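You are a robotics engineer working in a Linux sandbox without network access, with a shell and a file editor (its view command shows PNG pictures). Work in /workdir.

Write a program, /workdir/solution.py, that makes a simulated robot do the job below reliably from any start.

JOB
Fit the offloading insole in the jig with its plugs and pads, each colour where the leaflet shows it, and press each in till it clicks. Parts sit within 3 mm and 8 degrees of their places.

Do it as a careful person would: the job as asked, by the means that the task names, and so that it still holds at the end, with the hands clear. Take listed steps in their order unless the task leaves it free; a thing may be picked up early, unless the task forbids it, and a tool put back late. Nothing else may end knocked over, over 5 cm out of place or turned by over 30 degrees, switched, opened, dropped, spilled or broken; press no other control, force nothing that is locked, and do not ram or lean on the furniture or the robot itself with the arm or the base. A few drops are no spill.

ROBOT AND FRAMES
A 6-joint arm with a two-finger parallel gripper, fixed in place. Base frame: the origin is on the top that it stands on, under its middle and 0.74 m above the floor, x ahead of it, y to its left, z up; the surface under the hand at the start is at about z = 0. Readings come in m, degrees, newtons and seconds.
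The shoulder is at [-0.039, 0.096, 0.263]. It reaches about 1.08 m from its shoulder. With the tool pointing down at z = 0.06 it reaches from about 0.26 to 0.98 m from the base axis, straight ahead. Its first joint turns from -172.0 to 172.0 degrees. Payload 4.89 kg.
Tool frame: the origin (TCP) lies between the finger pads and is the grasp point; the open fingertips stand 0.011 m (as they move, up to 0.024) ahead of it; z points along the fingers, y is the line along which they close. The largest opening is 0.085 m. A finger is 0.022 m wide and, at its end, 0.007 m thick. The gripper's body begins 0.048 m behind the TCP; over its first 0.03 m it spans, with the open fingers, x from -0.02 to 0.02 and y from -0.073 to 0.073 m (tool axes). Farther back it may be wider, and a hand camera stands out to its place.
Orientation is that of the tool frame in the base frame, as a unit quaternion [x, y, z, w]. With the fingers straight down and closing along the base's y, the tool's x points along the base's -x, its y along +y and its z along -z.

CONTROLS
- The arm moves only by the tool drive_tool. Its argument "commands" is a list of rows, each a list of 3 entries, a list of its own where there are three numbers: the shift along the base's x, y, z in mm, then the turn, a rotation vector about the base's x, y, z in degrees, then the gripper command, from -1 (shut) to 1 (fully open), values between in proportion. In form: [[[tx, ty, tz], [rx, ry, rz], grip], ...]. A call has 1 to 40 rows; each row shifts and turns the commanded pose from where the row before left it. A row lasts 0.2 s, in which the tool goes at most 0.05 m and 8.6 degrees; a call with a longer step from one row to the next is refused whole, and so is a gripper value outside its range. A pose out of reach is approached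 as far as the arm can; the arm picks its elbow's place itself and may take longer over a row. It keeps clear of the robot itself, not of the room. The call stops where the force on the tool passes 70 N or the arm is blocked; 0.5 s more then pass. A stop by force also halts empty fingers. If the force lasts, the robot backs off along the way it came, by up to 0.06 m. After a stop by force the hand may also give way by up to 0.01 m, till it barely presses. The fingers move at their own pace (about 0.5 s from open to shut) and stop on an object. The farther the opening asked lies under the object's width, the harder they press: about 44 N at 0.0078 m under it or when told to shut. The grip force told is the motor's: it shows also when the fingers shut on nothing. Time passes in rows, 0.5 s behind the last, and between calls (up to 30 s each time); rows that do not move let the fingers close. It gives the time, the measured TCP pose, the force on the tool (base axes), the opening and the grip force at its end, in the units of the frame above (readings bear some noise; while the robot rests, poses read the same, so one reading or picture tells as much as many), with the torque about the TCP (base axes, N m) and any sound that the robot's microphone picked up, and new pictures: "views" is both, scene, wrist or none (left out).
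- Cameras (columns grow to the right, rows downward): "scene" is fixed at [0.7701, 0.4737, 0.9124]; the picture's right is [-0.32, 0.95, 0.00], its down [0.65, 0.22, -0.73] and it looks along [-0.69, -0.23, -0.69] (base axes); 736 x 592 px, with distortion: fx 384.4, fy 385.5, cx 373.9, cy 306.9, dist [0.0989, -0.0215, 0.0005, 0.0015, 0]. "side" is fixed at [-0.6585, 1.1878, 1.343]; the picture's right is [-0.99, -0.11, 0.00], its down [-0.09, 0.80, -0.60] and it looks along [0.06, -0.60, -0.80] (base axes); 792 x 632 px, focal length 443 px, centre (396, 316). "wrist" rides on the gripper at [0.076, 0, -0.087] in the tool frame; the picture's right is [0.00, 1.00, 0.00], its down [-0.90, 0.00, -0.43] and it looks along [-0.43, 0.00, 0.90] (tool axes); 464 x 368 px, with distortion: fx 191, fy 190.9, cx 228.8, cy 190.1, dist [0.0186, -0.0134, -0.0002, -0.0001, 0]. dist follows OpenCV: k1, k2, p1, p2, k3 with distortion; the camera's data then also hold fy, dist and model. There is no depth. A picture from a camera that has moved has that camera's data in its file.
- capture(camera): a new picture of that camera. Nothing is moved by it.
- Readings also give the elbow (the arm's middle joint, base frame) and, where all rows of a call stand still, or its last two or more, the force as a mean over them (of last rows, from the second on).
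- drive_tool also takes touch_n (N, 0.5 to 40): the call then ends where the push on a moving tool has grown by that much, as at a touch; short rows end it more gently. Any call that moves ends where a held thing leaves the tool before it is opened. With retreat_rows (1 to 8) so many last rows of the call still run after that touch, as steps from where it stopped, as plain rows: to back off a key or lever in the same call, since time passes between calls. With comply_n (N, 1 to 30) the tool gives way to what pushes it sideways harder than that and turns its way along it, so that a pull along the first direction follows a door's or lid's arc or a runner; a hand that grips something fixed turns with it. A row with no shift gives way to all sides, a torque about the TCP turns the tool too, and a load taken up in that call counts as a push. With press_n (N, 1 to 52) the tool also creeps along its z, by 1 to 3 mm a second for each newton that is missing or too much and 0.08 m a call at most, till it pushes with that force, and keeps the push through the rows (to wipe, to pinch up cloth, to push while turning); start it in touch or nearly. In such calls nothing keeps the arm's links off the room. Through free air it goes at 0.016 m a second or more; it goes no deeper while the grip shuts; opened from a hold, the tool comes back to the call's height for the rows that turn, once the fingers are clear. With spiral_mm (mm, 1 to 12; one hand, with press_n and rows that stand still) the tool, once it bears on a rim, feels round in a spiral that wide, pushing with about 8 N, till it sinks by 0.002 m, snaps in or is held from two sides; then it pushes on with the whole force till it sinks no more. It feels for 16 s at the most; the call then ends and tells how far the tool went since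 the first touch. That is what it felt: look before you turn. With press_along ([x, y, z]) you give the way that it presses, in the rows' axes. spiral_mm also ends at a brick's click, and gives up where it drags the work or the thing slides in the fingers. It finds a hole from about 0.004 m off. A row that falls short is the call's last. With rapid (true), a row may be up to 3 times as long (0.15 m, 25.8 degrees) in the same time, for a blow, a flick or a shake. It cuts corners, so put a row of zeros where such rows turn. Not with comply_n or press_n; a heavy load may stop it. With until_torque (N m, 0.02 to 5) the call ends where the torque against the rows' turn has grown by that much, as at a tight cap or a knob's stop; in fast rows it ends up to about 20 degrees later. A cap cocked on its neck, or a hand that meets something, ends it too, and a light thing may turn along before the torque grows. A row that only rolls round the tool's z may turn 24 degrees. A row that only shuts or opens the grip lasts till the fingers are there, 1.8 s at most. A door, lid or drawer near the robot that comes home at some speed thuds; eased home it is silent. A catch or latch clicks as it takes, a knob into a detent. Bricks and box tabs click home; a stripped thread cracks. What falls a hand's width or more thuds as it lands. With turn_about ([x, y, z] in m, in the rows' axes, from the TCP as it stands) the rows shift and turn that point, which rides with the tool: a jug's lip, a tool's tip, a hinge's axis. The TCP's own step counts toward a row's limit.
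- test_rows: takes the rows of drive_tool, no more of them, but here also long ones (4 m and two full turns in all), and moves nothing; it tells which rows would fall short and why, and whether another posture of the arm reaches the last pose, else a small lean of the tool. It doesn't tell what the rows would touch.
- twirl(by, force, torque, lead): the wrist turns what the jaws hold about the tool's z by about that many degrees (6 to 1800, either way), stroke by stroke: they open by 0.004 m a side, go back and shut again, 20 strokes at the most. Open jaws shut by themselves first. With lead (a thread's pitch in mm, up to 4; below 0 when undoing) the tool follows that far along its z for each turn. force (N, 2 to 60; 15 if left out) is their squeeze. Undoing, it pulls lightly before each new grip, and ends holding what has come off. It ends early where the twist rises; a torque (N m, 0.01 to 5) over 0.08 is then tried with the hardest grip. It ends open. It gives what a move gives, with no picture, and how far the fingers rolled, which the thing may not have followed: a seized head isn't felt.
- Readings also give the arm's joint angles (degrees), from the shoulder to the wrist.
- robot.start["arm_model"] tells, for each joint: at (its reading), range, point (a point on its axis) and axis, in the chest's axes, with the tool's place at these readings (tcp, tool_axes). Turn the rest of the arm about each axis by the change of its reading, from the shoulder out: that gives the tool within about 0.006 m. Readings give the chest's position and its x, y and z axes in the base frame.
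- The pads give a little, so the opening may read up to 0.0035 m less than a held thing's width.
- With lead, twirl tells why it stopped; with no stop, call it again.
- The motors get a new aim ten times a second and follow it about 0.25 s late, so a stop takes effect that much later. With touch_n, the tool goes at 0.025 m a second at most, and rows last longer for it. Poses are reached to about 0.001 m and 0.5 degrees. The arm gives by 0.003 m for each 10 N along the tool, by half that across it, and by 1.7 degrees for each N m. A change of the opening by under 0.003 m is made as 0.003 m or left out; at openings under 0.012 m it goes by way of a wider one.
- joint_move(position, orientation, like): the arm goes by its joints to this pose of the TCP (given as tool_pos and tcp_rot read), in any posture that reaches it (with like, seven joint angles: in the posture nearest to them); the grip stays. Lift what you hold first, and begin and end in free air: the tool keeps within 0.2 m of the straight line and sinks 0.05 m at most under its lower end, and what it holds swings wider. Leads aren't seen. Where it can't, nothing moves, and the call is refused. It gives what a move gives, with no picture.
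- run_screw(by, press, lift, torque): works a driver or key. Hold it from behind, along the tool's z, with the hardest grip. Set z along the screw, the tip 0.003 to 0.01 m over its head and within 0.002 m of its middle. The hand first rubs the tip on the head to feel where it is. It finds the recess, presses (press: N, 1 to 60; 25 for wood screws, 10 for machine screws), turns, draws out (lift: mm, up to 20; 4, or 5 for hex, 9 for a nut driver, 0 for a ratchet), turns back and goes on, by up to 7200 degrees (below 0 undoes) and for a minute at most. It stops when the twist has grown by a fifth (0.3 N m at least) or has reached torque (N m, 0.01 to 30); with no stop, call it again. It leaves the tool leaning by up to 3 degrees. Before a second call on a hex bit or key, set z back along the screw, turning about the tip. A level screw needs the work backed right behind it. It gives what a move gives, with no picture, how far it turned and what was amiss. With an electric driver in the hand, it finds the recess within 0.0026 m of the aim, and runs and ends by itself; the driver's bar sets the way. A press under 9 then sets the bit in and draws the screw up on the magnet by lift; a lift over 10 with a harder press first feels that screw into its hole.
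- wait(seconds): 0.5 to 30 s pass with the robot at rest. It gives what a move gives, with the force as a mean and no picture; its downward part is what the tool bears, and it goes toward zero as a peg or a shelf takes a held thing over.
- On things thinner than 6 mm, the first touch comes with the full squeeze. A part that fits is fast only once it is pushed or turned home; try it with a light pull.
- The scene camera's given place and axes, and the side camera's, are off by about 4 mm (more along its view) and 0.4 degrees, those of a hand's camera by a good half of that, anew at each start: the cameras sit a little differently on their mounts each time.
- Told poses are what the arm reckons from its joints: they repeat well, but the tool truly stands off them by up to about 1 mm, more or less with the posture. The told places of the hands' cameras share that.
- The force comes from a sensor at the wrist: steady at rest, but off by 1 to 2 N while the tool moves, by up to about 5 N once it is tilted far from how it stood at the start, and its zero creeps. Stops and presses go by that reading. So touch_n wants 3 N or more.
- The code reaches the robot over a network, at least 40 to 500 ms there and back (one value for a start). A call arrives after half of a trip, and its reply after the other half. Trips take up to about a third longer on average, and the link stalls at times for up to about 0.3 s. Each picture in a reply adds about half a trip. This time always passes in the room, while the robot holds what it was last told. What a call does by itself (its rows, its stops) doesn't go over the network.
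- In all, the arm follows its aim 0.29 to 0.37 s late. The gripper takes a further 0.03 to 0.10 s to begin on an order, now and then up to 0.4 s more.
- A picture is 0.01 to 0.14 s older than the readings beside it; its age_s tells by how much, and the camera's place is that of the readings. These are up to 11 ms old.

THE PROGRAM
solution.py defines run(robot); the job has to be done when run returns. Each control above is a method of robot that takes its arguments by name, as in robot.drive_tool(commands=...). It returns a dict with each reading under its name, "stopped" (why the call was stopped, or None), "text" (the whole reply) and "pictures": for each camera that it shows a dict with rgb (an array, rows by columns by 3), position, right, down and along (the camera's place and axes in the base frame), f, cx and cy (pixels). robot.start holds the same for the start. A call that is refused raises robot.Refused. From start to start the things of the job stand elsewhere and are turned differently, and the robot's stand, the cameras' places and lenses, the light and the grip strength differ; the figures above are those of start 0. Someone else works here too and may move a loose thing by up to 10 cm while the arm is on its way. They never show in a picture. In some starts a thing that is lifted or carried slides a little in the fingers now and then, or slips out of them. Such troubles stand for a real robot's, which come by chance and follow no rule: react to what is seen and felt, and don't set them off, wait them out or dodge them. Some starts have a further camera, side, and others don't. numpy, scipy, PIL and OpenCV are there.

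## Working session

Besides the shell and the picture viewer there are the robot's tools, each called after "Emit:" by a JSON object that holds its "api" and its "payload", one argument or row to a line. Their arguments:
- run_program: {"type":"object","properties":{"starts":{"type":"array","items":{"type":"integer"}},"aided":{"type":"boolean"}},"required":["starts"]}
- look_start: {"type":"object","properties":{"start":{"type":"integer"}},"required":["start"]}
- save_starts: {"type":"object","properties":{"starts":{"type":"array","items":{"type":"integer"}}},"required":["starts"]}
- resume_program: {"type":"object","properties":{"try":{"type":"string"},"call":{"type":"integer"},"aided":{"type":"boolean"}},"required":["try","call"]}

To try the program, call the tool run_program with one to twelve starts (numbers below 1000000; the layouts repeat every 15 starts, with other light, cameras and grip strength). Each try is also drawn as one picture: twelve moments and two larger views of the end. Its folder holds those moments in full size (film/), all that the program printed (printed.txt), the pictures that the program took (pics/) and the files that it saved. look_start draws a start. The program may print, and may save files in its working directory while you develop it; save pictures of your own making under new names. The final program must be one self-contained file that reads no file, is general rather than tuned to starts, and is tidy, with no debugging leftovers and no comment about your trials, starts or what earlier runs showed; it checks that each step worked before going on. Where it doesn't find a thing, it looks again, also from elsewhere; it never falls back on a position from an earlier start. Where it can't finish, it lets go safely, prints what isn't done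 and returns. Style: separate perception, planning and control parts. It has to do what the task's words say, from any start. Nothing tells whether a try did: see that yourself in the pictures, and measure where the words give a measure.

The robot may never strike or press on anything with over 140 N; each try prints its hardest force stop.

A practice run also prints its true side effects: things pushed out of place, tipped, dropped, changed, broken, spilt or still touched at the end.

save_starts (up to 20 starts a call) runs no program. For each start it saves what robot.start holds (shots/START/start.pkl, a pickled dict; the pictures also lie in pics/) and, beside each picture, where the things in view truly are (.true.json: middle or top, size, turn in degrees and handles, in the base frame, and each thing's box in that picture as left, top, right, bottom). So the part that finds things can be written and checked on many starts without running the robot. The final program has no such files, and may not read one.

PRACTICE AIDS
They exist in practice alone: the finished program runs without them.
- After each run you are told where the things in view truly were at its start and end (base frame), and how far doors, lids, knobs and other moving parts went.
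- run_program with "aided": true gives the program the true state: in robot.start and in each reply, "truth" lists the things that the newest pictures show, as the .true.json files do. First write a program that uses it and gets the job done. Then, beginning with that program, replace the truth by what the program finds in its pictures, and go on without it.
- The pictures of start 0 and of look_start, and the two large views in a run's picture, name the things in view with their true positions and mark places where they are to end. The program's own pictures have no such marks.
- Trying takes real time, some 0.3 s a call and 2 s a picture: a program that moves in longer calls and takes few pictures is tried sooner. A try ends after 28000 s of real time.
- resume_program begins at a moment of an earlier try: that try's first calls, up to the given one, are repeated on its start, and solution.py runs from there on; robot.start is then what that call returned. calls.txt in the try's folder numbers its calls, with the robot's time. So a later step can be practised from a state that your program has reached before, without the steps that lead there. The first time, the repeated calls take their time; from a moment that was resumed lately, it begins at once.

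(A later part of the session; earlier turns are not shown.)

```bash
cd /workdir && cat src/40_arm.py src/42_job.py
```

```text
# ======================================================================================
# Control: the arm
# ======================================================================================

class Setback(Exception):
    """A move didn't work out; the step can be tried afresh."""


class Unfinished(Exception):
    """A step can't be done."""


class Arm:
    """The robot's moves and senses in terms of poses."""

    def __init__(self, robot):
        self.robot = robot
        self.room = Room(Kinematics(robot.start))
        self.asked = MAX_OPENING
        self.clicks = 0
        self.camera_offset = Pose()
        self.mounts = []
        self.read(robot.start)
        self.hand_view(robot.start["pictures"]["wrist"])

    def read(self, reading):
        self.reading = reading
        self.tool = Pose(Rotation.from_quat(reading["tcp_rot"]).as_matrix(), reading["tool_pos"])
        self.opening = reading["gripper_width"]
        self.flipped = reading["joint angles"][5] < 0
        self.clicks += any(line.startswith("heard") and ("snap" in line or "click" in line)
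                           for line in reading["text"].splitlines())

    @property
    def mount(self):
        """The hand camera's told pose in the tool's frame, averaged over the readings' noise."""
        return self.mounts[0].nudged(np.mean([mount.step_from(self.mounts[0]) for mount in self.mounts], axis=0))

    def hand_view(self, picture):
        view = View(picture)
        self.mounts.append(self.tool.inv() @ view.told)
        self.tool = view.tool = view.told @ self.mount.inv()
        view.camera, view.opening = view.told @ self.camera_offset, self.opening
        return view

    def look(self):
        return self.hand_view(self.robot.capture(camera="wrist")["pictures"]["wrist"])

    def drive(self, steps, **options):
        """Runs steps (mm and degrees) as rows; tells whether they ran without a stop."""
        grip = float(np.clip(2 * self.asked / MAX_OPENING - 1, -1, 1))
        rows = [[list(map(float, step[:3])), list(map(float, step[3:])), grip] for step in steps]
        for first in range(0, len(rows), 40):
            self.read(self.robot.drive_tool(commands=rows[first:first + 40], **options))
            if self.reading["stopped"]:
                return False
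        return True

    def steps_to(self, goal, length, start=None):
        step = goal.step_from(start or self.tool)
        count = int(max(np.linalg.norm(step[:3]) * MM / length, np.linalg.norm(step[3:]) / 7.5)) + 1
        return [step / count] * count

    def line(self, goal, length=0.02):
        return self.drive(self.steps_to(goal, length))

    def feel(self, goal, slow=6 * MM, force=4):
        """Goes straight to a goal, the last stretch slowly; tells how far short a touch stopped it."""
        way = unit(goal.p - self.tool.p)
        near = goal.shifted(-way * min(slow, np.linalg.norm(goal.p - self.tool.p) / 2))
        if self.drive(self.steps_to(near, 4 * MM) + self.steps_to(goal, 1 * MM, near), touch_n=force):
            return 0.0
        return max(0.0, (goal.p - self.tool.p) @ way)

    def grip(self, opening):
        self.asked = opening
        self.drive([np.zeros(6)])

    def holds(self, width):
        return abs(self.opening - width) < 3 * MM and self.reading["finger_force"] > 4

    def follow(self, path):
        steps = [b.step_from(a) for a, b in zip([self.tool] + path, path)]
        if not self.drive(steps) or (path and np.linalg.norm(self.tool.p - path[-1].p) > 5 * MM):
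            raise Setback(f"the arm didn't get there ({self.reading['stopped']})")

    def go(self, goal, opening=None):
        """Goes by a clear route, with the jaws as they are or set to an opening on the way."""
        self.asked = self.asked if opening is None else opening
        path = self.room.route(self.tool, goal, Stance(self.flipped, max(self.asked, self.opening)))
        if path is None:
            raise Setback("there is no clear route")
        self.follow(path)

    def set_posture(self, flipped):
        """Turns the wrist over, with an empty hand and in free air, if it isn't that way yet."""
        if flipped == self.flipped:
            return
        for place in self.room.flip_places(self.tool)[:9:2]:
            angles = self.room.kinematics.solve(place, flipped)[0]
            self.go(place, REST_OPENING)
            try:
                self.read(self.robot.joint_move(position=place.p.tolist(), like=np.insert(angles, 2, 0).tolist(),
                                                orientation=Rotation.from_matrix(place.R).as_quat().tolist()))
            except self.robot.Refused:
                continue
            if flipped == self.flipped:
                return
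        raise Setback("the wrist didn't turn over")

    def view(self, point, distance, slant=0, heading=None, taken=()):
        """Brings the hand camera to the best free viewpoint of a point and takes a picture."""
        mount, failures = self.mount @ self.camera_offset, 0
        now = self.room.coordinates(self.tool, self.flipped)[3]
        options = viewpoints(point, distance, slant, mount, now if heading is None else heading,
                             heading is not None, taken)
        options = [(cost + 12 * (flipped != self.flipped), flipped, tool)
                   for cost, tool in options for flipped in (False, True)]
        for _, flipped, tool in sorted(options, key=lambda option: option[0]):
            if (self.room.clearance(tool, Stance(flipped)) > Room.MARGIN
                    and self.room.in_line_of_sight(tool(mount.p), point)):
                try:
                    self.set_posture(flipped)
                    self.go(tool, REST_OPENING)
                    return self.look()
                except Setback:
                    failures += 1
                    if failures > 5:
                        break
        raise Setback("there is no free viewpoint")


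# ======================================================================================
# Control: finding the kit and its parts
# ======================================================================================

class Scout:
    """Moves the hand camera about and keeps track of where everything is."""

    def __init__(self, arm):
        self.arm, self.room = arm, arm.room
        self.palette = None
        self.sightings = []
        self.false_leads = []
        self.spots = []
        self.filled = []

    def rough_insoles(self):
        """Likely poses of the insole: from the first pictures, then from a sweep of the hand camera."""
        for name, picture in sorted(self.arm.robot.start["pictures"].items()):
            view = View(picture)
            if name == "wrist":
                view.tool, view.opening = self.arm.tool, self.arm.opening
            yield search_insole(view)
        for bearing in (0, 45, 90, -45, -90):
            self.room.insole = self.room.leaflet = None
            self.arm.line(Pose(self.arm.tool.R, [*self.arm.tool.p[:2], 0.36]))
            self.arm.go(Pose(hand_down(bearing), turn("z", bearing) @ [0.5, 0, 0.36]), REST_OPENING)
            yield search_insole(self.arm.look())

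    def find_insole(self):
        for score, insole in self.rough_insoles():
            if score > 0.4:
                self.room.insole, self.room.leaflet_play = insole, 0.03
                self.room.leaflet = insole @ Pose(p=[0.01, 0.21, -INSOLE_TOP])
                if self.measure_insole():
                    return
        raise Unfinished("the insole was not found")

    def measure_insole(self):
        """Views the insole from all sides, which also calibrates the camera's mount and colours."""
        score, insole = search_insole(self.arm.view(self.room.insole.p, 0.24), self.room.insole.p[:2], 0.3, 3 * MM)
        if score < 0.4:
            return False
        self.room.insole = insole
        views, fits = [], []
        for swing in (90, 0, -90, 180, 45, -135):
            view = self.arm.view(insole.p, 0.16, 5, insole.yaw + swing)
            fit, share = fit_insole(view, insole, [6, 6, 6, 1, 1, 3], hidden=view.hand_mask(), reaches=(10, 6, 4, 2, 1.5))
            if share > 0.7:
                views.append(view)
                fits.append(fit)
            if len(views) == 4:
                break
        if len(views) < 3:
            return False
        self.arm.camera_offset, self.room.insole = calibrate(views, fits, fits[0].pose)
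        for view in views:
            view.camera = view.told @ self.arm.camera_offset
        self.palette = Palette(insole_colour(views, self.room.insole))
        self.spots += [spot for view in views for spot in free_spots(view, self.palette, self.room.insole)]
        return True

    def read_leaflet(self):
        """The sockets with their colours, in the order of the leaflet's steps."""
        for distance, slant, aside in ((0.17, 35, 0), (0.24, 40, -0.04), (0.14, 50, 0), (0.3, 30, 0.04), (0.12, 30, 0)):
            guess = self.room.leaflet
            view = self.arm.view(guess(on_plan([0, 0]) + [aside, 0, 0] + 0.0 * UP), distance, slant, guess.yaw + 90)
            leaflet = locate_leaflet(view, self.palette, guess)
            if leaflet is not None:
                self.room.leaflet, self.room.leaflet_play = leaflet, 3 * MM
                colours = read_colours(view, self.palette, leaflet)
                if colours is not None:
                    return sorted(colours.items(), key=lambda step: STEP_ORDER.index(step[1]))
        raise Unfinished("the leaflet could not be read")

    def note(self, view):
        """Replaces what was known of the area in view by what this picture shows."""
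        insole = self.room.insole
        seated = [socket.mouth(insole)(socket.shape.points - POCKET_DEPTH * UP) for socket in self.filled]
        hidden = view.hand_mask() | view.fill([leaflet_solid(self.room.leaflet)] + seated, 1)
        fresh = sight_parts(view, self.palette, hidden)
        for sighting in fresh:
            x, y, _ = insole.inv()(sighting.position)
            by_the_stops = -0.02 < cv2.pointPolygonTest(np.float32(INSOLE_EDGE), (x, y), True) < 0.004
            sighting.doubt += 2 * (by_the_stops and sighting.colour in ("yellow", "orange"))
            sighting.doubt += 10 * (max(0, abs(x) - 0.55) + max(0, abs(y - 0.03) - 0.2))
        fresh = [sighting for sighting in fresh if sighting.doubt < 3]

        def outdated(old):
            around = old.position + 0.025 * np.array([[1, 1, 0], [1, -1, 0], [-1, 1, 0], [-1, -1, 0]])
            return (well_seen(view, around) & (view.look_up(around, hidden)[0] == 0)).all() or any(
                new.colour == old.colour and np.linalg.norm(new.position - old.position) < 0.02 for new in fresh)
        self.keep([old for old in self.sightings if not outdated(old)] + fresh)
        return fresh

    def keep(self, sightings):
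        self.sightings = sightings
        self.room.parts = np.array([[*s.position[:2], SHAPE_OF[s.colour].radius + 4 * MM, 0.032]
                                    for s in sightings if s.doubt < 1.5]).reshape(-1, 4)

    def survey(self, places, distance, swing=0):
        for x, y in places:
            try:
                view = self.arm.view(self.room.insole([x, y, 0]), distance, 5, self.room.insole.yaw + swing)
            except Setback:
                continue
            self.note(view)
            self.spots += free_spots(view, self.palette, self.room.insole)
            self.room.heaps = np.vstack([self.room.heaps, find_heaps(view, self.palette, self.room.insole)])

    def survey_boards(self):
        self.survey([(0.24, 0.04), (0.42, 0.04), (-0.24, 0.04), (-0.42, 0.04)], 0.29)

    def leads(self, colour, near):
        """The sightings of a colour that are still worth a closer look, the likeliest first."""
        def doubt(sighting):
            return sighting.doubt + sum(name == colour and np.linalg.norm(place - sighting.position) < 0.015
                                        for name, place in self.false_leads)
        leads = [sighting for sighting in self.sightings if sighting.colour == colour and doubt(sighting) < 3]
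        return sorted(leads, key=lambda s: max(doubt(s), 0.5) + min(np.linalg.norm(s.position - near), 0.5) * 3)

    def search(self, colour, near):
        """The best lead for a colour; looks further and further afield until there is one."""
        x, y, _ = self.room.insole.inv()(near)
        sweeps = [([(x, min(y, 0.12))], 0.29, 180)]
        sweeps += [([(along, 0.03)], 0.29, 180) for along in sorted((-0.45, -0.23, 0, 0.23, 0.45), key=lambda a: abs(a - x))]
        sweeps += [([(along, across)], 0.22, swing) for across, swing in ((0.17, 90), (-0.15, -90))
                   for along in (-0.55, -0.33, -0.11, 0.11, 0.33, 0.55)]
        for sweep in sweeps:
            leads = self.leads(colour, near)
            if leads and leads[0].doubt < 1.5:
                break
            self.survey(*sweep)
        leads = self.leads(colour, near)
        if not leads:
            raise Unfinished(f"no {colour} part was found")
        return leads[0]

    def measure(self, lead):
        """Looks at a lead from several sides and returns the part that lies there."""
        colour, shape = lead.colour, SHAPE_OF[lead.colour]
        view = self.arm.view(lead.position, 0.18)
        self.keep([sighting for sighting in self.sightings if sighting is not lead])
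        fresh = [sighting for sighting in self.note(view) if sighting.colour == colour]
        target = min(fresh, key=lambda s: np.linalg.norm(s.position - lead.position) + 0.02 * s.doubt, default=None)
        if target is None or np.linalg.norm(target.position - lead.position) > 0.05:
            self.false_leads.append((colour, lead.position))
            raise Setback(f"the {colour} part isn't where it was")

        outlines = [Outline(target.blob, view.hand_mask())]
        close_up = 0.045 + 2.2 * shape.radius
        for distance, slant in ((0.12, 33), (0.12, 33), (close_up, 33) if shape.flat_top else (0.12, 40)):
            self.add_outline(outlines, distance, slant)
        fit = fit_part(shape, outlines)
        lowest = fit.pose(shape.points)[:, 2].min()
        if fit.misfit > 1.6 or not -4 * MM < lowest < INSOLE_TOP + 8 * MM:
            self.false_leads.append((colour, target.position))
            raise Setback(f"what was seen doesn't match the {colour} part")

        pose, known = fit.pose, True
        if shape.flat_top:
            evidence = right_way_up(shape, pose, outlines[-1])
            while abs(evidence) < 0.6 and len(outlines) < 7:
                self.add_outline(outlines, close_up, 33)
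                evidence += right_way_up(shape, pose, outlines[-1])
            pose, known = (pose if evidence > -0.1 else shape.overturned(pose)), evidence != 0
        self.keep([sighting for sighting in self.sightings if sighting is not target])
        terrain = Terrain(target, self.sightings, self.palette, self.room.insole, pose.p)
        return Part(colour, shape, pose, terrain, known)

    def add_outline(self, outlines, distance, slant):
        blobs = [outline.blob for outline in outlines]
        middle = triangulate(blobs)
        view = self.arm.view(middle, distance, slant, taken=[middle - blob.view.camera.p for blob in blobs[-2:]])
        pixel, scale = view.project(middle), view.focal[0] / np.linalg.norm(middle - view.camera.p)
        shape = SHAPE_OF[blobs[0].colour]
        near = [blob for blob in find_blobs(view, self.palette, blobs[0].colour, view.hand_mask(),
                                            0.15 * shape.area * scale ** 2)
                if np.linalg.norm(blob.pixel - pixel) < 0.025 * scale]
        if not near:
            self.false_leads.append((blobs[0].colour, middle))
            raise Setback(f"the {blobs[0].colour} part is out of sight")
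        outlines.append(Outline(min(near, key=lambda blob: np.linalg.norm(blob.pixel - pixel)), view.hand_mask()))

    def spots_for(self, part_position, socket):
        """Free spots from which the socket can be reached in one posture, the handiest first."""
        goal = socket.mouth(self.room.insole).p
        postures = set(self.room.postures_at(goal))
        spots = [spot for spot in np.unique(np.round(self.spots, 4), axis=0).reshape(-1, 3)
                 if all(np.linalg.norm(spot[:2] - post[:2]) > post[2] + 0.06 for post in self.room.parts)]
        spots.sort(key=lambda spot: np.linalg.norm(spot - goal) + np.linalg.norm(spot - part_position))
        return [spot for spot in spots if postures & set(self.room.postures_at(spot))]


# ======================================================================================
# Control: the job
# ======================================================================================

class Fitter:
    """Takes the parts to their sockets and presses them home."""

    ATTEMPTS = 14
    SQUEEZE = 4 * MM
    MOST_FORCE = 48

    def __init__(self, arm, scout):
        self.arm, self.scout, self.room = arm, scout, arm.room
        self.in_hand = None

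    def fit(self, socket, colour):
        """Fits one part; one that lies awkwardly is first put down upright on a free spot."""
        near, tried = socket.mouth(self.room.insole).p, []
        for _ in range(self.ATTEMPTS):
            try:
                lead = self.scout.search(colour, near)
                near = lead.position
                self.arm.set_posture(self.postures(lead.position, socket)[0])
                part = self.scout.measure(lead)
                plan = plan_fitting(part, socket, self.room, self.arm.tool, self.arm.flipped) if part.upright else None
                if plan is not None:
                    self.take(part, plan)
                    self.insert(socket, plan)
                    return self.press(socket, colour, plan)
                plan = plan_moving(part, self.room, self.scout.spots_for(part.position, socket),
                                   (self.arm.flipped, not self.arm.flipped), tried)
                if plan is None:
                    raise Setback(f"there is no room to grip the {colour} part")
                tried.append(plan.pick)
                self.take(part, plan)
                near = self.put_down(plan.drop)
            except Setback as setback:
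                print(f"{socket.name}: {setback}; trying again")
                near = self.recover(socket, near)
        raise Unfinished(f"the {colour} part could not be fitted")

    def postures(self, position, socket):
        """Both wrist postures, first the one that reaches a part and, if it can, its socket too."""
        at_part, at_socket = (self.room.postures_at(p) for p in (position, socket.mouth(self.room.insole).p))
        return sorted((False, True), key=lambda flipped: (
            flipped not in at_part, flipped not in at_socket if at_part else flipped, flipped != self.arm.flipped))

    def take(self, part, plan):
        arm = self.arm
        arm.set_posture(plan.stance.flipped)
        self.scout.keep(self.scout.sightings + [Sighting(part.colour, part.position)])
        arm.go(backed_off(plan.pick), plan.stance.opening)
        if arm.feel(plan.pick, force=5) < 2 * MM:
            arm.grip(plan.width - self.SQUEEZE)
        if not arm.holds(plan.width):
            arm.grip(plan.stance.opening)
            arm.line(backed_off(plan.pick))
            raise Setback(f"the {part.colour} part wasn't gripped")
        self.scout.keep(self.scout.sightings[:-1])
        self.in_hand = (part, plan)
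        arm.line(backed_off(plan.pick), 0.01)
        self.check_hold()

    def check_hold(self):
        part, plan = self.in_hand
        if not self.arm.holds(plan.width):
            raise Setback(f"the {part.colour} part slipped")

    def put_down(self, drop):
        """Lowers the held part till it touches, lets go, and tells where it lies."""
        arm, (part, plan) = self.arm, self.in_hand
        arm.go(drop.shifted(APPROACH * UP))
        arm.feel(drop.shifted(-0.5 * MM * UP), 12 * MM, 3)
        place = arm.tool(plan.hold(part.shape.centre))
        self.let_go(plan.width + 10 * MM)
        arm.line(backed_off(arm.tool, 0.02).shifted(0.02 * UP), 0.01)
        self.scout.keep(self.scout.sightings + [Sighting(part.colour, place)])
        return place

    def let_go(self, opening):
        self.arm.grip(min(opening, MAX_OPENING))
        self.in_hand = None

    def recover(self, socket, near):
        """Frees the hand after a setback and tells where to look for the part next."""
        if self.in_hand is None:
            return near
        arm, (part, plan) = self.arm, self.in_hand
        if arm.reading["finger_force"] < 4:
            self.in_hand = None
            place = np.r_[arm.tool([0, 0, 0.024])[:2], LYING_HEIGHT]
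            self.scout.keep(self.scout.sightings + [Sighting(part.colour, place)])
            return place
        _, tilt, height = best_release(part.shape, plan.hold, plan.width)
        drop = plan_release(self.room, self.scout.spots_for(arm.tool.p, socket), plan.hold, part.shape, tilt,
                            height - 2 * MM, arm.tool, plan.stance)
        try:
            return self.put_down(drop or plan.pick)
        except Setback:
            if arm.reading["finger_force"] < 4:
                return self.recover(socket, near)
            return self.put_down(plan.pick)

    def aim(self, socket, plan):
        """From a picture of both, the tool pose that puts the held part in its socket's mouth."""
        view, shape = self.arm.look(), socket.shape
        expected = view.tool @ plan.hold
        empty = [other for other in SOCKETS if other not in self.scout.filled]
        hidden = view.hand_mask() | view.fill([expected(shape.points)], 6)
        insole, share = fit_insole(view, self.room.insole, [2, 2, 2, 0.1, 0.1, 0.3], empty, hidden)
        if share < 0.6:
            raise Setback("the insole isn't where it was")
        held, seen = fit_held(view, shape, expected, insole.pose)
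        slip = (view.tool.inv() @ held.pose).step_from(plan.hold)
        if seen < 6 or held.misfit > 1.6 or np.abs(slip[:3]).max() > 2.2 or np.abs(slip[3:5]).max() > 3:
            raise Setback("the part has shifted in the fingers")
        mouth = socket.mouth(insole.pose)
        spin = turn("z", wrap(mouth.yaw - held.pose.yaw, 360 / shape.symmetry))
        return Pose(spin @ view.tool.R, mouth.p + spin @ (view.tool.p - held.pose.p))

    def insert(self, socket, plan):
        """Lowers the held part into the mouth of its pocket, feeling round for it, and lets go."""
        arm = self.arm
        arm.go(plan.drop.shifted(HOVER * UP))
        self.check_hold()
        mouth = self.aim(socket, plan)
        for x, y in ((0, 0), (0.8, 0), (-0.8, 0), (0, 0.7), (0, -0.7), (1.5, 0), (-1.5, 0)):
            aim = mouth.shifted(mouth.R @ [x * MM, y * MM, 0])
            arm.line(aim.shifted(3 * MM * UP), 0.01)
            short = arm.feel(aim.shifted(-2.8 * MM * UP), force=3.5)
            self.check_hold()
            if short < 1.5 * MM:
                self.let_go(plan.width + 6 * MM)
                return
        arm.line(mouth.shifted(HOVER * UP))
        raise Setback("the part doesn't enter its pocket")

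    def press(self, socket, colour, plan):
        """Presses the part with the shut fingertips, harder by degrees; tells whether it clicked."""
        arm, shape, clicks = self.arm, socket.shape, self.arm.clicks
        loose_top = shape.height - POCKET_DEPTH + 2 * MM
        over = arm.tool((plan.hold @ Pose(p=shape.centroid)).p)
        top = Pose(arm.tool.R, [*over[:2], INSOLE_TOP + loose_top + fingertip_reach(0)])
        arm.line(arm.tool.shifted((shape.height + 3 * MM) * UP), 0.008)
        arm.asked = 0.0
        arm.drive(arm.steps_to(top.shifted(0.012 * UP), 0.008) + [np.zeros(6)] * 2)
        rest = arm.reading["force"][2]
        if arm.feel(top.shifted(-5 * MM * UP), 10 * MM, 5) > 8.5 * MM:
            arm.line(top.shifted(0.03 * UP))
            self.scout.keep(self.scout.sightings + [Sighting(colour, over)])
            raise Setback("the part lies askew on its pocket")
        for _ in range(8):
            force = arm.reading["force"][2] - rest
            if arm.clicks > clicks or force > self.MOST_FORCE - 3:
                break
            arm.drive([np.r_[0, 0, -0.3 * min(12, self.MOST_FORCE - force) / 2, 0, 0, 0]] * 2)
        arm.drive([np.r_[0, 0, 12, 0, 0, 0]] * 4)
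        self.scout.filled.append(socket)
        return arm.clicks > clicks


def run(robot):
    arm = Arm(robot)
    scout = Scout(arm)
    fitter = Fitter(arm, scout)
    undone = [socket.name for socket in SOCKETS]
    try:
        scout.find_insole()
        steps = scout.read_leaflet()
        scout.survey_boards()
        for socket, colour in steps:
            if fitter.fit(socket, colour):
                undone.remove(socket.name)
                print(f"{socket.name}: {colour} part clicked in")
            else:
                print(f"{socket.name}: {colour} part pressed, but no click was heard")
    except (Unfinished, Setback, robot.Refused) as reason:
        print(f"Stopped: {reason}")
    arm.line(arm.tool.shifted(max(0.0, 0.15 - arm.tool.p[2]) * UP))
    print("Not done: " + ", ".join(undone) if undone else "All parts are fitted.")
```

```bash
cd /workdir && cat src/20_see.py src/22_fit.py src/24_insole.py src/26_leaflet.py
```

```text
# ======================================================================================
# Perception: pictures and colours
# ======================================================================================

def raster(low, high, cell, z=0.0):
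    """A level grid of points, rows along y and columns along x."""
    x, y = np.meshgrid(np.arange(low[0], high[0], cell), np.arange(low[1], high[1], cell))
    return np.stack([x, y, np.full_like(x, z)], -1)


def paint(canvas, polygon, low, cell, value):
    """Fills a polygon, given in metres, on the image of a raster."""
    cv2.fillPoly(canvas, [np.round((polygon[:, :2] - low) / cell * 16).astype(np.int32)], value, shift=4)


class View:
    """One picture with its camera; for the hand camera also the tool's pose and opening."""

    def __init__(self, picture):
        self.rgb = np.asarray(picture["rgb"], np.float32)
        axes = np.array([picture["right"], picture["down"], picture["along"]]).T
        self.told = Pose(Rotation.from_matrix(axes).as_matrix(), picture["position"])
        self.camera = self.told
        self.focal = np.array([picture["f"], picture.get("fy", picture["f"])])
        self.centre = np.array([picture["cx"], picture["cy"]])
        self.dist = np.array(picture.get("dist", [0] * 5), float)
        self.size = np.array(self.rgb.shape[1::-1])
        self.tool = None
        self.opening = None
        self.labels = None

    def project(self, points, camera=None):
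        """Pixels of points; those behind the camera or far off its axis land far outside."""
        camera = camera or self.camera
        q = (np.asarray(points, float) - camera.p) @ camera.R
        xy = q[..., :2] / np.maximum(q[..., 2:], 1e-4)
        x, y = xy[..., 0], xy[..., 1]
        k1, k2, p1, p2, k3 = self.dist
        r2 = np.minimum(x * x + y * y, 2.5)
        scale = 1 + r2 * (k1 + r2 * (k2 + r2 * k3))
        skew = 2 * (p1 * np.clip(y, -2, 2) + p2 * np.clip(x, -2, 2))
        return np.stack([x * (scale + skew) + p2 * r2, y * (scale + skew) + p1 * r2], -1) * self.focal + self.centre

    def rays(self, pixels):
        K = np.array([[self.focal[0], 0, self.centre[0]], [0, self.focal[1], self.centre[1]], [0, 0, 1]])
        xy = cv2.undistortPoints(np.array(pixels, float).reshape(-1, 1, 2), K, self.dist).reshape(-1, 2)
        return unit(np.c_[xy, np.ones(len(xy))]) @ self.camera.R.T

    def on_plane(self, pixels, plane):
        """Where the pixels' rays meet the xy plane of a pose, or a level plane at a height."""
        plane = plane if isinstance(plane, Pose) else Pose(p=[0, 0, plane])
        rays, normal = self.rays(pixels), plane.R[:, 2]
        return self.camera.p + rays * ((plane.p - self.camera.p) @ normal / (rays @ normal))[:, None]

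    def inside(self, pixels, margin=2):
        return ((pixels >= margin) & (pixels <= self.size - 1 - margin)).all(axis=-1)

    def sample(self, pixels, image=None, method=cv2.INTER_CUBIC):
        image = self.rgb if image is None else image
        grid = np.clip(np.atleast_2d(pixels), -9, 9999).astype(np.float32)
        values = cv2.remap(image, grid if grid.ndim == 3 else grid[None], None, method,
                           borderMode=cv2.BORDER_REPLICATE)
        return values if grid.ndim == 3 else values[0]

    def fill(self, solids, grow=0):
        """Mask of the pixels covered by convex solids, each given by its corners."""
        mask = np.zeros(self.rgb.shape[:2], np.uint8)
        for corners in solids:
            ahead = corners[(corners - self.camera.p) @ self.camera.R[:, 2] > 0.005]
            if len(ahead) > 2:
                hull = cv2.convexHull(np.clip(self.project(ahead), -5000, 5000).astype(np.float32))
                cv2.fillConvexPoly(mask, np.round(hull * 16).astype(np.int32), 1, shift=4)
        return cv2.dilate(mask, np.ones((2 * grow + 1,) * 2, np.uint8))

    def hand_mask(self, grow=3):
        if self.tool is None:
            return self.fill([])
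        return self.fill([self.tool(solid) for solid in hand_solids(self.opening)], grow)

    def look_up(self, points, image, method=cv2.INTER_NEAREST):
        """An image's values where points appear, and whether each is in sight beside the hand."""
        pixels = self.project(points)
        in_sight = self.inside(pixels) & (self.sample(pixels, self.hand_mask(), cv2.INTER_NEAREST) == 0)
        return self.sample(pixels, image, method), in_sight


class Palette:
    """Names each pixel's colour, in any shade, given what the insole looks like in this light."""

    NAMES = [*TINTS, "dark"]

    def __init__(self, white):
        self.white = np.asarray(white, float)
        samples, names = [], []
        for index, (name, (red, blue, brightness)) in enumerate(TINTS.items()):
            for shade in np.geomspace(0.1, 1.45 if name in SHAPE_OF else 1.9, 110):
                for depth in (0.88, 1.0, 1.12):
                    depth *= 1 + 0.12 * max(0.0, -np.log(shade))
                    tint = np.exp(depth * np.array([red, 0, blue]))
                    samples.append(np.minimum(self.white * tint / tint.max() * brightness * shade, 255))
                    names.append(index)
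        cells = np.stack(np.meshgrid(*[np.arange(2.0, 256, 4)] * 3, indexing="ij"), -1).reshape(-1, 3)
        table = np.array(names, np.uint8)[cKDTree(self._hue_space(np.array(samples))).query(self._hue_space(cells))[1]]
        table[cells.max(axis=1) < 30] = self.index("dark")
        table[cells.min(axis=1) > 240] = self.index("table")
        self.table = table.reshape(64, 64, 64)

    @staticmethod
    def _hue_space(rgb):
        logs = np.log(rgb + 8)
        grey = logs.mean(axis=-1, keepdims=True)
        return logs - 0.6 * grey

    def index(self, name):
        return self.NAMES.index(name)

    def label(self, view):
        if view.labels is None:
            cells = np.clip(cv2.GaussianBlur(view.rgb, (0, 0), 0.7), 0, 255).astype(np.uint8) >> 2
            view.labels = self.table[cells[..., 0], cells[..., 1], cells[..., 2]]
        return view.labels

    def mask(self, view, colour):
        mask = (self.label(view) == self.index(colour)).astype(np.uint8)
        return cv2.morphologyEx(mask, cv2.MORPH_OPEN, np.ones((3, 3), np.uint8))

# ======================================================================================
# Perception: outlines and pose fitting
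# ======================================================================================

@dataclass
class Blob:
    """A connected patch of one colour."""
    view: View
    colour: str
    pixel: np.ndarray
    area: float
    hull: np.ndarray


def find_blobs(view, palette, colour, hidden=None, least=10):
    mask = palette.mask(view, colour)
    if hidden is not None:
        mask[hidden > 0] = 0
    count, regions, stats, centres = cv2.connectedComponentsWithStats(mask)
    blobs = []
    for k in range(1, count):
        if stats[k, cv2.CC_STAT_AREA] >= least:
            hull = cv2.convexHull(np.argwhere(regions == k)[:, ::-1].astype(np.float32))[:, 0]
            blobs.append(Blob(view, colour, centres[k], float(stats[k, cv2.CC_STAT_AREA]), hull))
    return blobs


def along_polygon(polygon, spacing):
    """Evenly spaced points round an anticlockwise polygon, and their outward normals."""
    closed = np.vstack([polygon, polygon[:1]])
    run = np.r_[0, np.cumsum(np.linalg.norm(np.diff(closed, axis=0), axis=1))]
    at = np.linspace(0, run[-1], max(12, int(run[-1] / spacing)), endpoint=False)
    point = lambda s: np.c_[np.interp(s % run[-1], run, closed[:, 0]), np.interp(s % run[-1], run, closed[:, 1])]
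    tangent = unit(point(at + 1.5 * spacing) - point(at - 1.5 * spacing))
    return point(at), np.c_[tangent[:, 1], -tangent[:, 0]]


class Outline:
    """A blob's border to a fraction of a pixel, with the uncertainty of each point."""

    def __init__(self, blob, hidden=None):
        self.view = view = blob.view
        self.blob = blob
        points, normals = along_polygon(blob.hull, 1.3)
        points = points + 0.5 * normals
        for _ in range(2):
            offset, sigma = self._cross(points, normals)
            points = points + offset[:, None] * normals
        keep = (sigma < 1.0) & view.inside(points, 4)
        if hidden is not None:
            keep &= view.sample(points, hidden, cv2.INTER_NEAREST) == 0
        self.points, self.sigma = points[keep], sigma[keep]
        self.seen = keep.mean()

    def _cross(self, points, normals):
        """Where the part's colour is half mixed with what lies behind, whatever the shading."""
        steps = np.arange(-3.0, 3.01, 0.25)
        profile = self.view.sample(points[:, None] + steps[None, :, None] * normals[:, None])
        inner, outer = profile[:, 2:6].mean(axis=1), profile[:, -4:].mean(axis=1)
        spread = 9 * np.eye(3) + 0.04 * inner[:, :, None] * inner[:, None] + 0.005 * outer[:, :, None] * outer[:, None]
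        weights = np.linalg.solve(spread, (outer - inner)[..., None])[..., 0]
        contrast = np.maximum((weights * (outer - inner)).sum(axis=1), 1e-6)
        mix = np.einsum("nsc,nc->ns", profile - inner[:, None], weights) / contrast[:, None] - 0.5
        rises = (mix[:, :-1] <= 0) & (mix[:, 1:] > 0)
        k, rows = np.argmin(np.where(rises, np.abs(steps[:-1] + 0.125), 9), axis=1), np.arange(len(points))
        offset = steps[k] - 0.25 * mix[rows, k] / np.maximum(mix[rows, k + 1] - mix[rows, k], 1e-6)
        found = rises[rows, k] & (np.abs(offset) < 2)
        return np.where(found, offset, 0), np.where(found, np.hypot(0.12, 1.2 / np.sqrt(contrast)), 9)

    def errors(self, shape, pose):
        """Distances (in sigmas) of the border from the shape's silhouette, and their gradient."""
        corners = pose(shape.points)
        pixels = self.view.project(corners)
        first = cv2.convexHull(pixels.astype(np.float32), returnPoints=False)[:, 0]
        second = np.roll(first, -1)
        edge = pixels[second] - pixels[first]
        length = np.maximum(np.hypot(edge[:, 0], edge[:, 1]), 1e-6)
        normal = np.c_[edge[:, 1], -edge[:, 0]] / length[:, None]
        beyond = self.points @ normal.T - (pixels[first] * normal).sum(axis=1)
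        k = np.argmax(beyond, axis=1)
        share = np.clip(((self.points - pixels[first[k]]) * edge[k]).sum(axis=1) / length[k] ** 2, 0, 1)[:, None]
        places = corners[first[k]] * (1 - share) + corners[second[k]] * share
        slope = pixel_slope(self.view, places, normal[k], pose.p)
        return beyond[np.arange(len(k)), k] / self.sigma, slope / self.sigma[:, None]


def pixel_slope(view, places, normals, pivot):
    """Pixels that points move along image normals for each mm and degree of a step about a pivot."""
    q = (places - view.camera.p) @ view.camera.R
    scaled = normals * view.focal / q[:, 2:]
    pull = np.c_[scaled, -(scaled * q[:, :2]).sum(axis=1) / q[:, 2]] @ view.camera.R.T
    return np.c_[pull * MM, np.radians(np.cross(places - pivot, pull))]


def belief(sigmas, axes=None):
    """Information matrix for a pose known to these mm and degrees along and about some axes."""
    frame = np.kron(np.eye(2), np.eye(3) if axes is None else axes)
    return frame @ np.diag(1.0 / np.square(sigmas)) @ frame.T


@dataclass
class Fit:
    pose: Pose
    misfit: float
    information: np.ndarray


def fit_pose(errors, start, prior, rounds=12, expected=None):
    """Robust Gauss-Newton fit of a pose, held near the expected one by the prior information."""
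    pose, expected = start, expected or start
    for k in range(rounds):
        error, slope = errors(pose)
        scale = max(1.5, 1.5 * np.median(np.abs(error))) if len(error) else 1.0
        weight = 0.25 / (1 + (error / scale) ** 2) / (scale / 1.5) ** 2
        information = (slope.T * weight) @ slope
        step = np.linalg.solve(information + prior + 1e-3 * np.eye(6),
                               slope.T @ (weight * error) - prior @ pose.step_from(expected))
        pose = pose.nudged(step / max(1.0, np.abs(step[:3]).max() / 8, np.abs(step[3:]).max() / 15))
        if np.abs(step).max() < 0.02:
            break
    misfit = float(np.mean(np.log1p((error / 1.5) ** 2))) if len(error) else 9.0
    return Fit(pose, misfit, information)


def fit_shape(shape, outlines, start, prior, rounds=12, expected=None):
    def errors(pose):
        each = [outline.errors(shape, pose) for outline in outlines]
        return np.concatenate([e for e, _ in each]), np.vstack([s for _, s in each])
    return fit_pose(errors, start, prior, rounds, expected)

# ======================================================================================
# Perception: the insole and the hand camera's mount
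# ======================================================================================

def search_insole(view, around=(0.25, 0.0), reach=0.9, cell=4 * MM):
    """The best match of the insole on its jig anywhere round a point: its score and its pose."""
    grid = raster(np.subtract(around, reach), np.add(around, reach), cell, INSOLE_TOP)
    shade, in_sight = view.look_up(grid, np.log(cv2.GaussianBlur(view.rgb[..., 0], (0, 0), 0.6) + 10), cv2.INTER_LINEAR)
    if not in_sight.any():
        return 0.0, Pose()
    shade = cv2.GaussianBlur(np.where(in_sight, shade - np.median(shade[in_sight]), 0), (0, 0), 0.7)
    half = int(0.2 / cell)
    fine = np.zeros((8 * half + 1,) * 2, np.float32)
    for polygon, value in [(JIG * [1.06, 1.15], 3), (JIG, 2), (INSOLE_EDGE, 3)] + [(s.rim, 1.2) for s in SOCKETS]:
        paint(fine, polygon, -half * cell, cell / 4, value)
    area, pattern = (cv2.GaussianBlur(layer, (0, 0), 3)[::4, ::4] for layer in (np.float32(fine > 0), fine))
    pattern = pattern - area * pattern.sum() / area.sum()
    best = (0.0, Pose())
    for yaw in range(0, 360, 5):
        spin = cv2.getRotationMatrix2D((half, half), -yaw, 1)
        weights, template = (cv2.warpAffine(layer, spin, area.shape) for layer in (area, pattern))
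        total, squares = (cv2.filter2D(layer, -1, weights) for layer in (shade, shade * shade))
        spread = np.maximum(squares - total * total / area.sum(), 0) + 0.01 * area.sum()
        score = cv2.filter2D(shade, -1, template) / np.sqrt(spread * (pattern * pattern).sum())
        at = np.unravel_index(score.argmax(), score.shape)
        if score[at] > best[0]:
            best = (float(score[at]), level(grid[at], yaw))
    return best


def edge_samples(polygon, spacing):
    """Points on the sides of a polygon in the insole's top, clear of its corners, and their tangents."""
    points, tangents = [], []
    for a, b in zip(polygon, np.roll(polygon, -1, axis=0)):
        length = np.linalg.norm(b - a)
        count = max(1, int((length - 2 * MM) / spacing))
        for t in (np.arange(count) - (count - 1) / 2) * spacing / length + 0.5:
            points.append(a + (b - a) * t)
            tangents.append((b - a) / length)
    return at_height(np.array(points), 0), at_height(np.array(tangents), 0)


def fit_insole(view, guess, sigmas, empty=SOCKETS, hidden=None, reaches=(5, 2.5, 1.5)):
    """Fits the insole's edge and the rims of its empty pockets; also tells the share that matched."""
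    samples = [edge_samples(INSOLE_EDGE[::-1], 2.5 * MM)] + [edge_samples(s.rim, 1.5 * MM) for s in empty]
    points, tangents = (np.vstack(column) for column in zip(*samples))
    grey = view.rgb @ np.array([0.15, 0.25, 0.6], np.float32)
    fit = Fit(guess, 9.0, np.zeros((6, 6)))
    for reach in reaches:
        pixels = view.project(fit.pose(points))
        along = unit(view.project(fit.pose(points + 0.1 * MM * tangents)) - pixels)
        normals = np.c_[-along[:, 1], along[:, 0]]
        offset, found = nearest_rise(view, grey, pixels, normals, reach)
        visible = view.inside(pixels, 4)
        if hidden is not None:
            visible &= view.sample(pixels, hidden, cv2.INTER_NEAREST) == 0
        use = found & visible
        if use.sum() < 25:
            return fit, 0.0
        edges = (pixels + offset[:, None] * normals)[use]

        def errors(pose):
            places = pose(points[use])
            return (((edges - view.project(places)) * normals[use]).sum(axis=1) / 0.15,
                    pixel_slope(view, places, normals[use], pose.p) / 0.15)
        fit = fit_pose(errors, fit.pose, belief(sigmas), 6, guess)
    return fit, float((np.abs(errors(fit.pose)[0]) < 4).sum() / visible.sum())


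def nearest_rise(view, grey, pixels, normals, reach):
    """Offsets along the normals to the nearest strong step from dark to light."""
    steps = np.arange(-reach - 0.75, reach + 0.76, 0.25)
    profile = view.sample(pixels[:, None] + steps[None, :, None] * normals[:, None], grey)
    rise, at, rows = profile[:, 4:] - profile[:, :-4], steps[2:-2], np.arange(len(pixels))
    peak = (rise[:, 1:-1] >= rise[:, :-2]) & (rise[:, 1:-1] > rise[:, 2:])
    k = 1 + np.argmax(peak * rise[:, 1:-1] * np.exp(-0.5 * (at[1:-1] / reach) ** 2), axis=1)
    before, top, after = rise[rows, k - 1], rise[rows, k], rise[rows, k + 1]
    offset = at[k] + 0.25 * np.clip((before - after) / (2 * (before - 2 * top + after) - 1e-6), -1, 1)
    return offset, peak[rows, k - 1] & (top > 6)


def calibrate(views, fits, insole):
    """The hand camera's offset from its told pose, and the insole's pose, from several sightings."""
    seen = [view.camera.inv() @ fit.pose for view, fit in zip(views, fits)]
    wobble = np.diag(np.square([0.12, 0.12, 0.12, 0.03, 0.03, 0.03]))
    roots = [np.linalg.cholesky(np.linalg.inv(np.linalg.inv(fit.information + 1e-3 * np.eye(6)) + wobble)).T
             for fit in fits]
    flat = level([*insole.p[:2], INSOLE_TOP], insole.yaw)

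    def residuals(x):
        offset, pose = Pose().nudged(x[:6]), flat.nudged(x[6:])
        gaps = [root @ (view.told @ offset @ relative).step_from(pose)
                for view, relative, root in zip(views, seen, roots)]
        return np.concatenate(gaps + [x / [3, 3, 3, 0.3, 0.3, 0.3, 50, 50, 0.5, 0.1, 0.1, 20]])
    x = least_squares(residuals, np.zeros(12), loss="soft_l1", f_scale=2.0).x
    return Pose().nudged(x[:6]), flat.nudged(x[6:])


def insole_colour(views, insole):
    """The insole's colour in this light, from pixels that are not overexposed where there are any."""
    spots = insole(MM * np.array([(x, y, 0) for x, y in (
        (-134, 0), (-108, 27), (-108, -27), (-80, 0), (-76, 20), (-50, -2), (-30, -5), (0, -12), (0, 22),
        (20, 30), (20, -30), (42, 28), (85, 30), (88, 15), (115, 0), (130, 10), (72, -34))]))
    samples = [view.look_up(spots, cv2.blur(view.rgb, (3, 3))) for view in views]
    colours = np.vstack([values[in_sight] for values, in_sight in samples])
    usable = colours[colours.max(axis=1) <= max(246, np.percentile(colours.max(axis=1), 15))]
    return np.median(usable / usable[:, 1:2], axis=0) * np.median(colours[:, 1])


# ======================================================================================
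# Perception: the leaflet
# ======================================================================================

def on_plan(place):
    """Where the leaflet's view from above shows a place of the insole, in the leaflet's frame."""
    return SHEET(PLAN_ORIGIN + PLAN_SCALE * np.array([place[0], place[1], 0]))


def leaflet_solid(leaflet):
    top = SHEET([0, LEAFLET_HEIGHT / SHEET.R[2, 1], 0])
    side = [(0, 0), (LEAFLET_DEPTH, 0), (top[1], top[2]), (LEAFLET_DEPTH, top[2])]
    return leaflet([(x, y, z) for x in (-LEAFLET_WIDTH / 2, LEAFLET_WIDTH / 2) for y, z in side])


def locate_leaflet(view, palette, guess):
    """The leaflet's pose from the coloured pads in its view from above, or None."""
    marks = []
    for socket in SOCKETS:
        if socket.shape is not HEXAGON:
            colour = next(name for name, shape in SHAPE_OF.items() if shape is socket.shape)
            spot = on_plan(socket.place + socket.shape.centroid[:2])
            blobs = find_blobs(view, palette, colour, view.hand_mask())
            if blobs:
                marks.append((spot, view.on_plane([blob.pixel for blob in blobs], spot[2])))
    if len(marks) < 4:
        return None
    spots = np.array([spot for spot, _ in marks])
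    best, least = None, 1.5 * MM
    for anchor in marks[0][1]:
        pose = Pose(guess.R, anchor - guess.R @ spots[0])
        seen = np.array([min(places, key=lambda p: np.linalg.norm(p - pose(spot))) for spot, places in marks])
        for use in itertools.combinations(range(len(marks)), 4):
            model, image = spots[list(use)], seen[list(use)]
            spin = np.vdot((model - model.mean(axis=0))[:, :2] @ [1, 1j], (image - image.mean(axis=0))[:, :2] @ [1, 1j])
            R = turn("z", np.angle(spin, deg=True))
            pose = Pose(R, image.mean(axis=0) - R @ model.mean(axis=0))
            gap = np.linalg.norm(pose(model) - image, axis=1).max()
            if gap < least and np.linalg.norm(pose.p - guess.p) < 0.12 and abs(wrap(pose.yaw - guess.yaw)) < 9:
                best, least = pose, gap
    return best


def read_colours(view, palette, leaflet):
    """The colour that the leaflet shows in each socket, or None if one of them is unclear."""
    colours = {}
    for socket in SOCKETS:
        choices = [name for name, shape in SHAPE_OF.items() if shape is socket.shape]
        if len(choices) > 1:
            pixel = view.project(leaflet(on_plan(socket.place)))
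            tint = np.log((view.sample(pixel, cv2.GaussianBlur(view.rgb, (0, 0), 0.8))[0] + 2) / palette.white)
            gap = {name: np.linalg.norm(tint[[0, 2]] - tint[1] - TINTS[name][:2]) for name in choices}
            choices.sort(key=gap.get)
            if gap[choices[0]] > 0.75 * gap[choices[1]]:
                return None
        colours[socket] = choices[0]
    return colours
```

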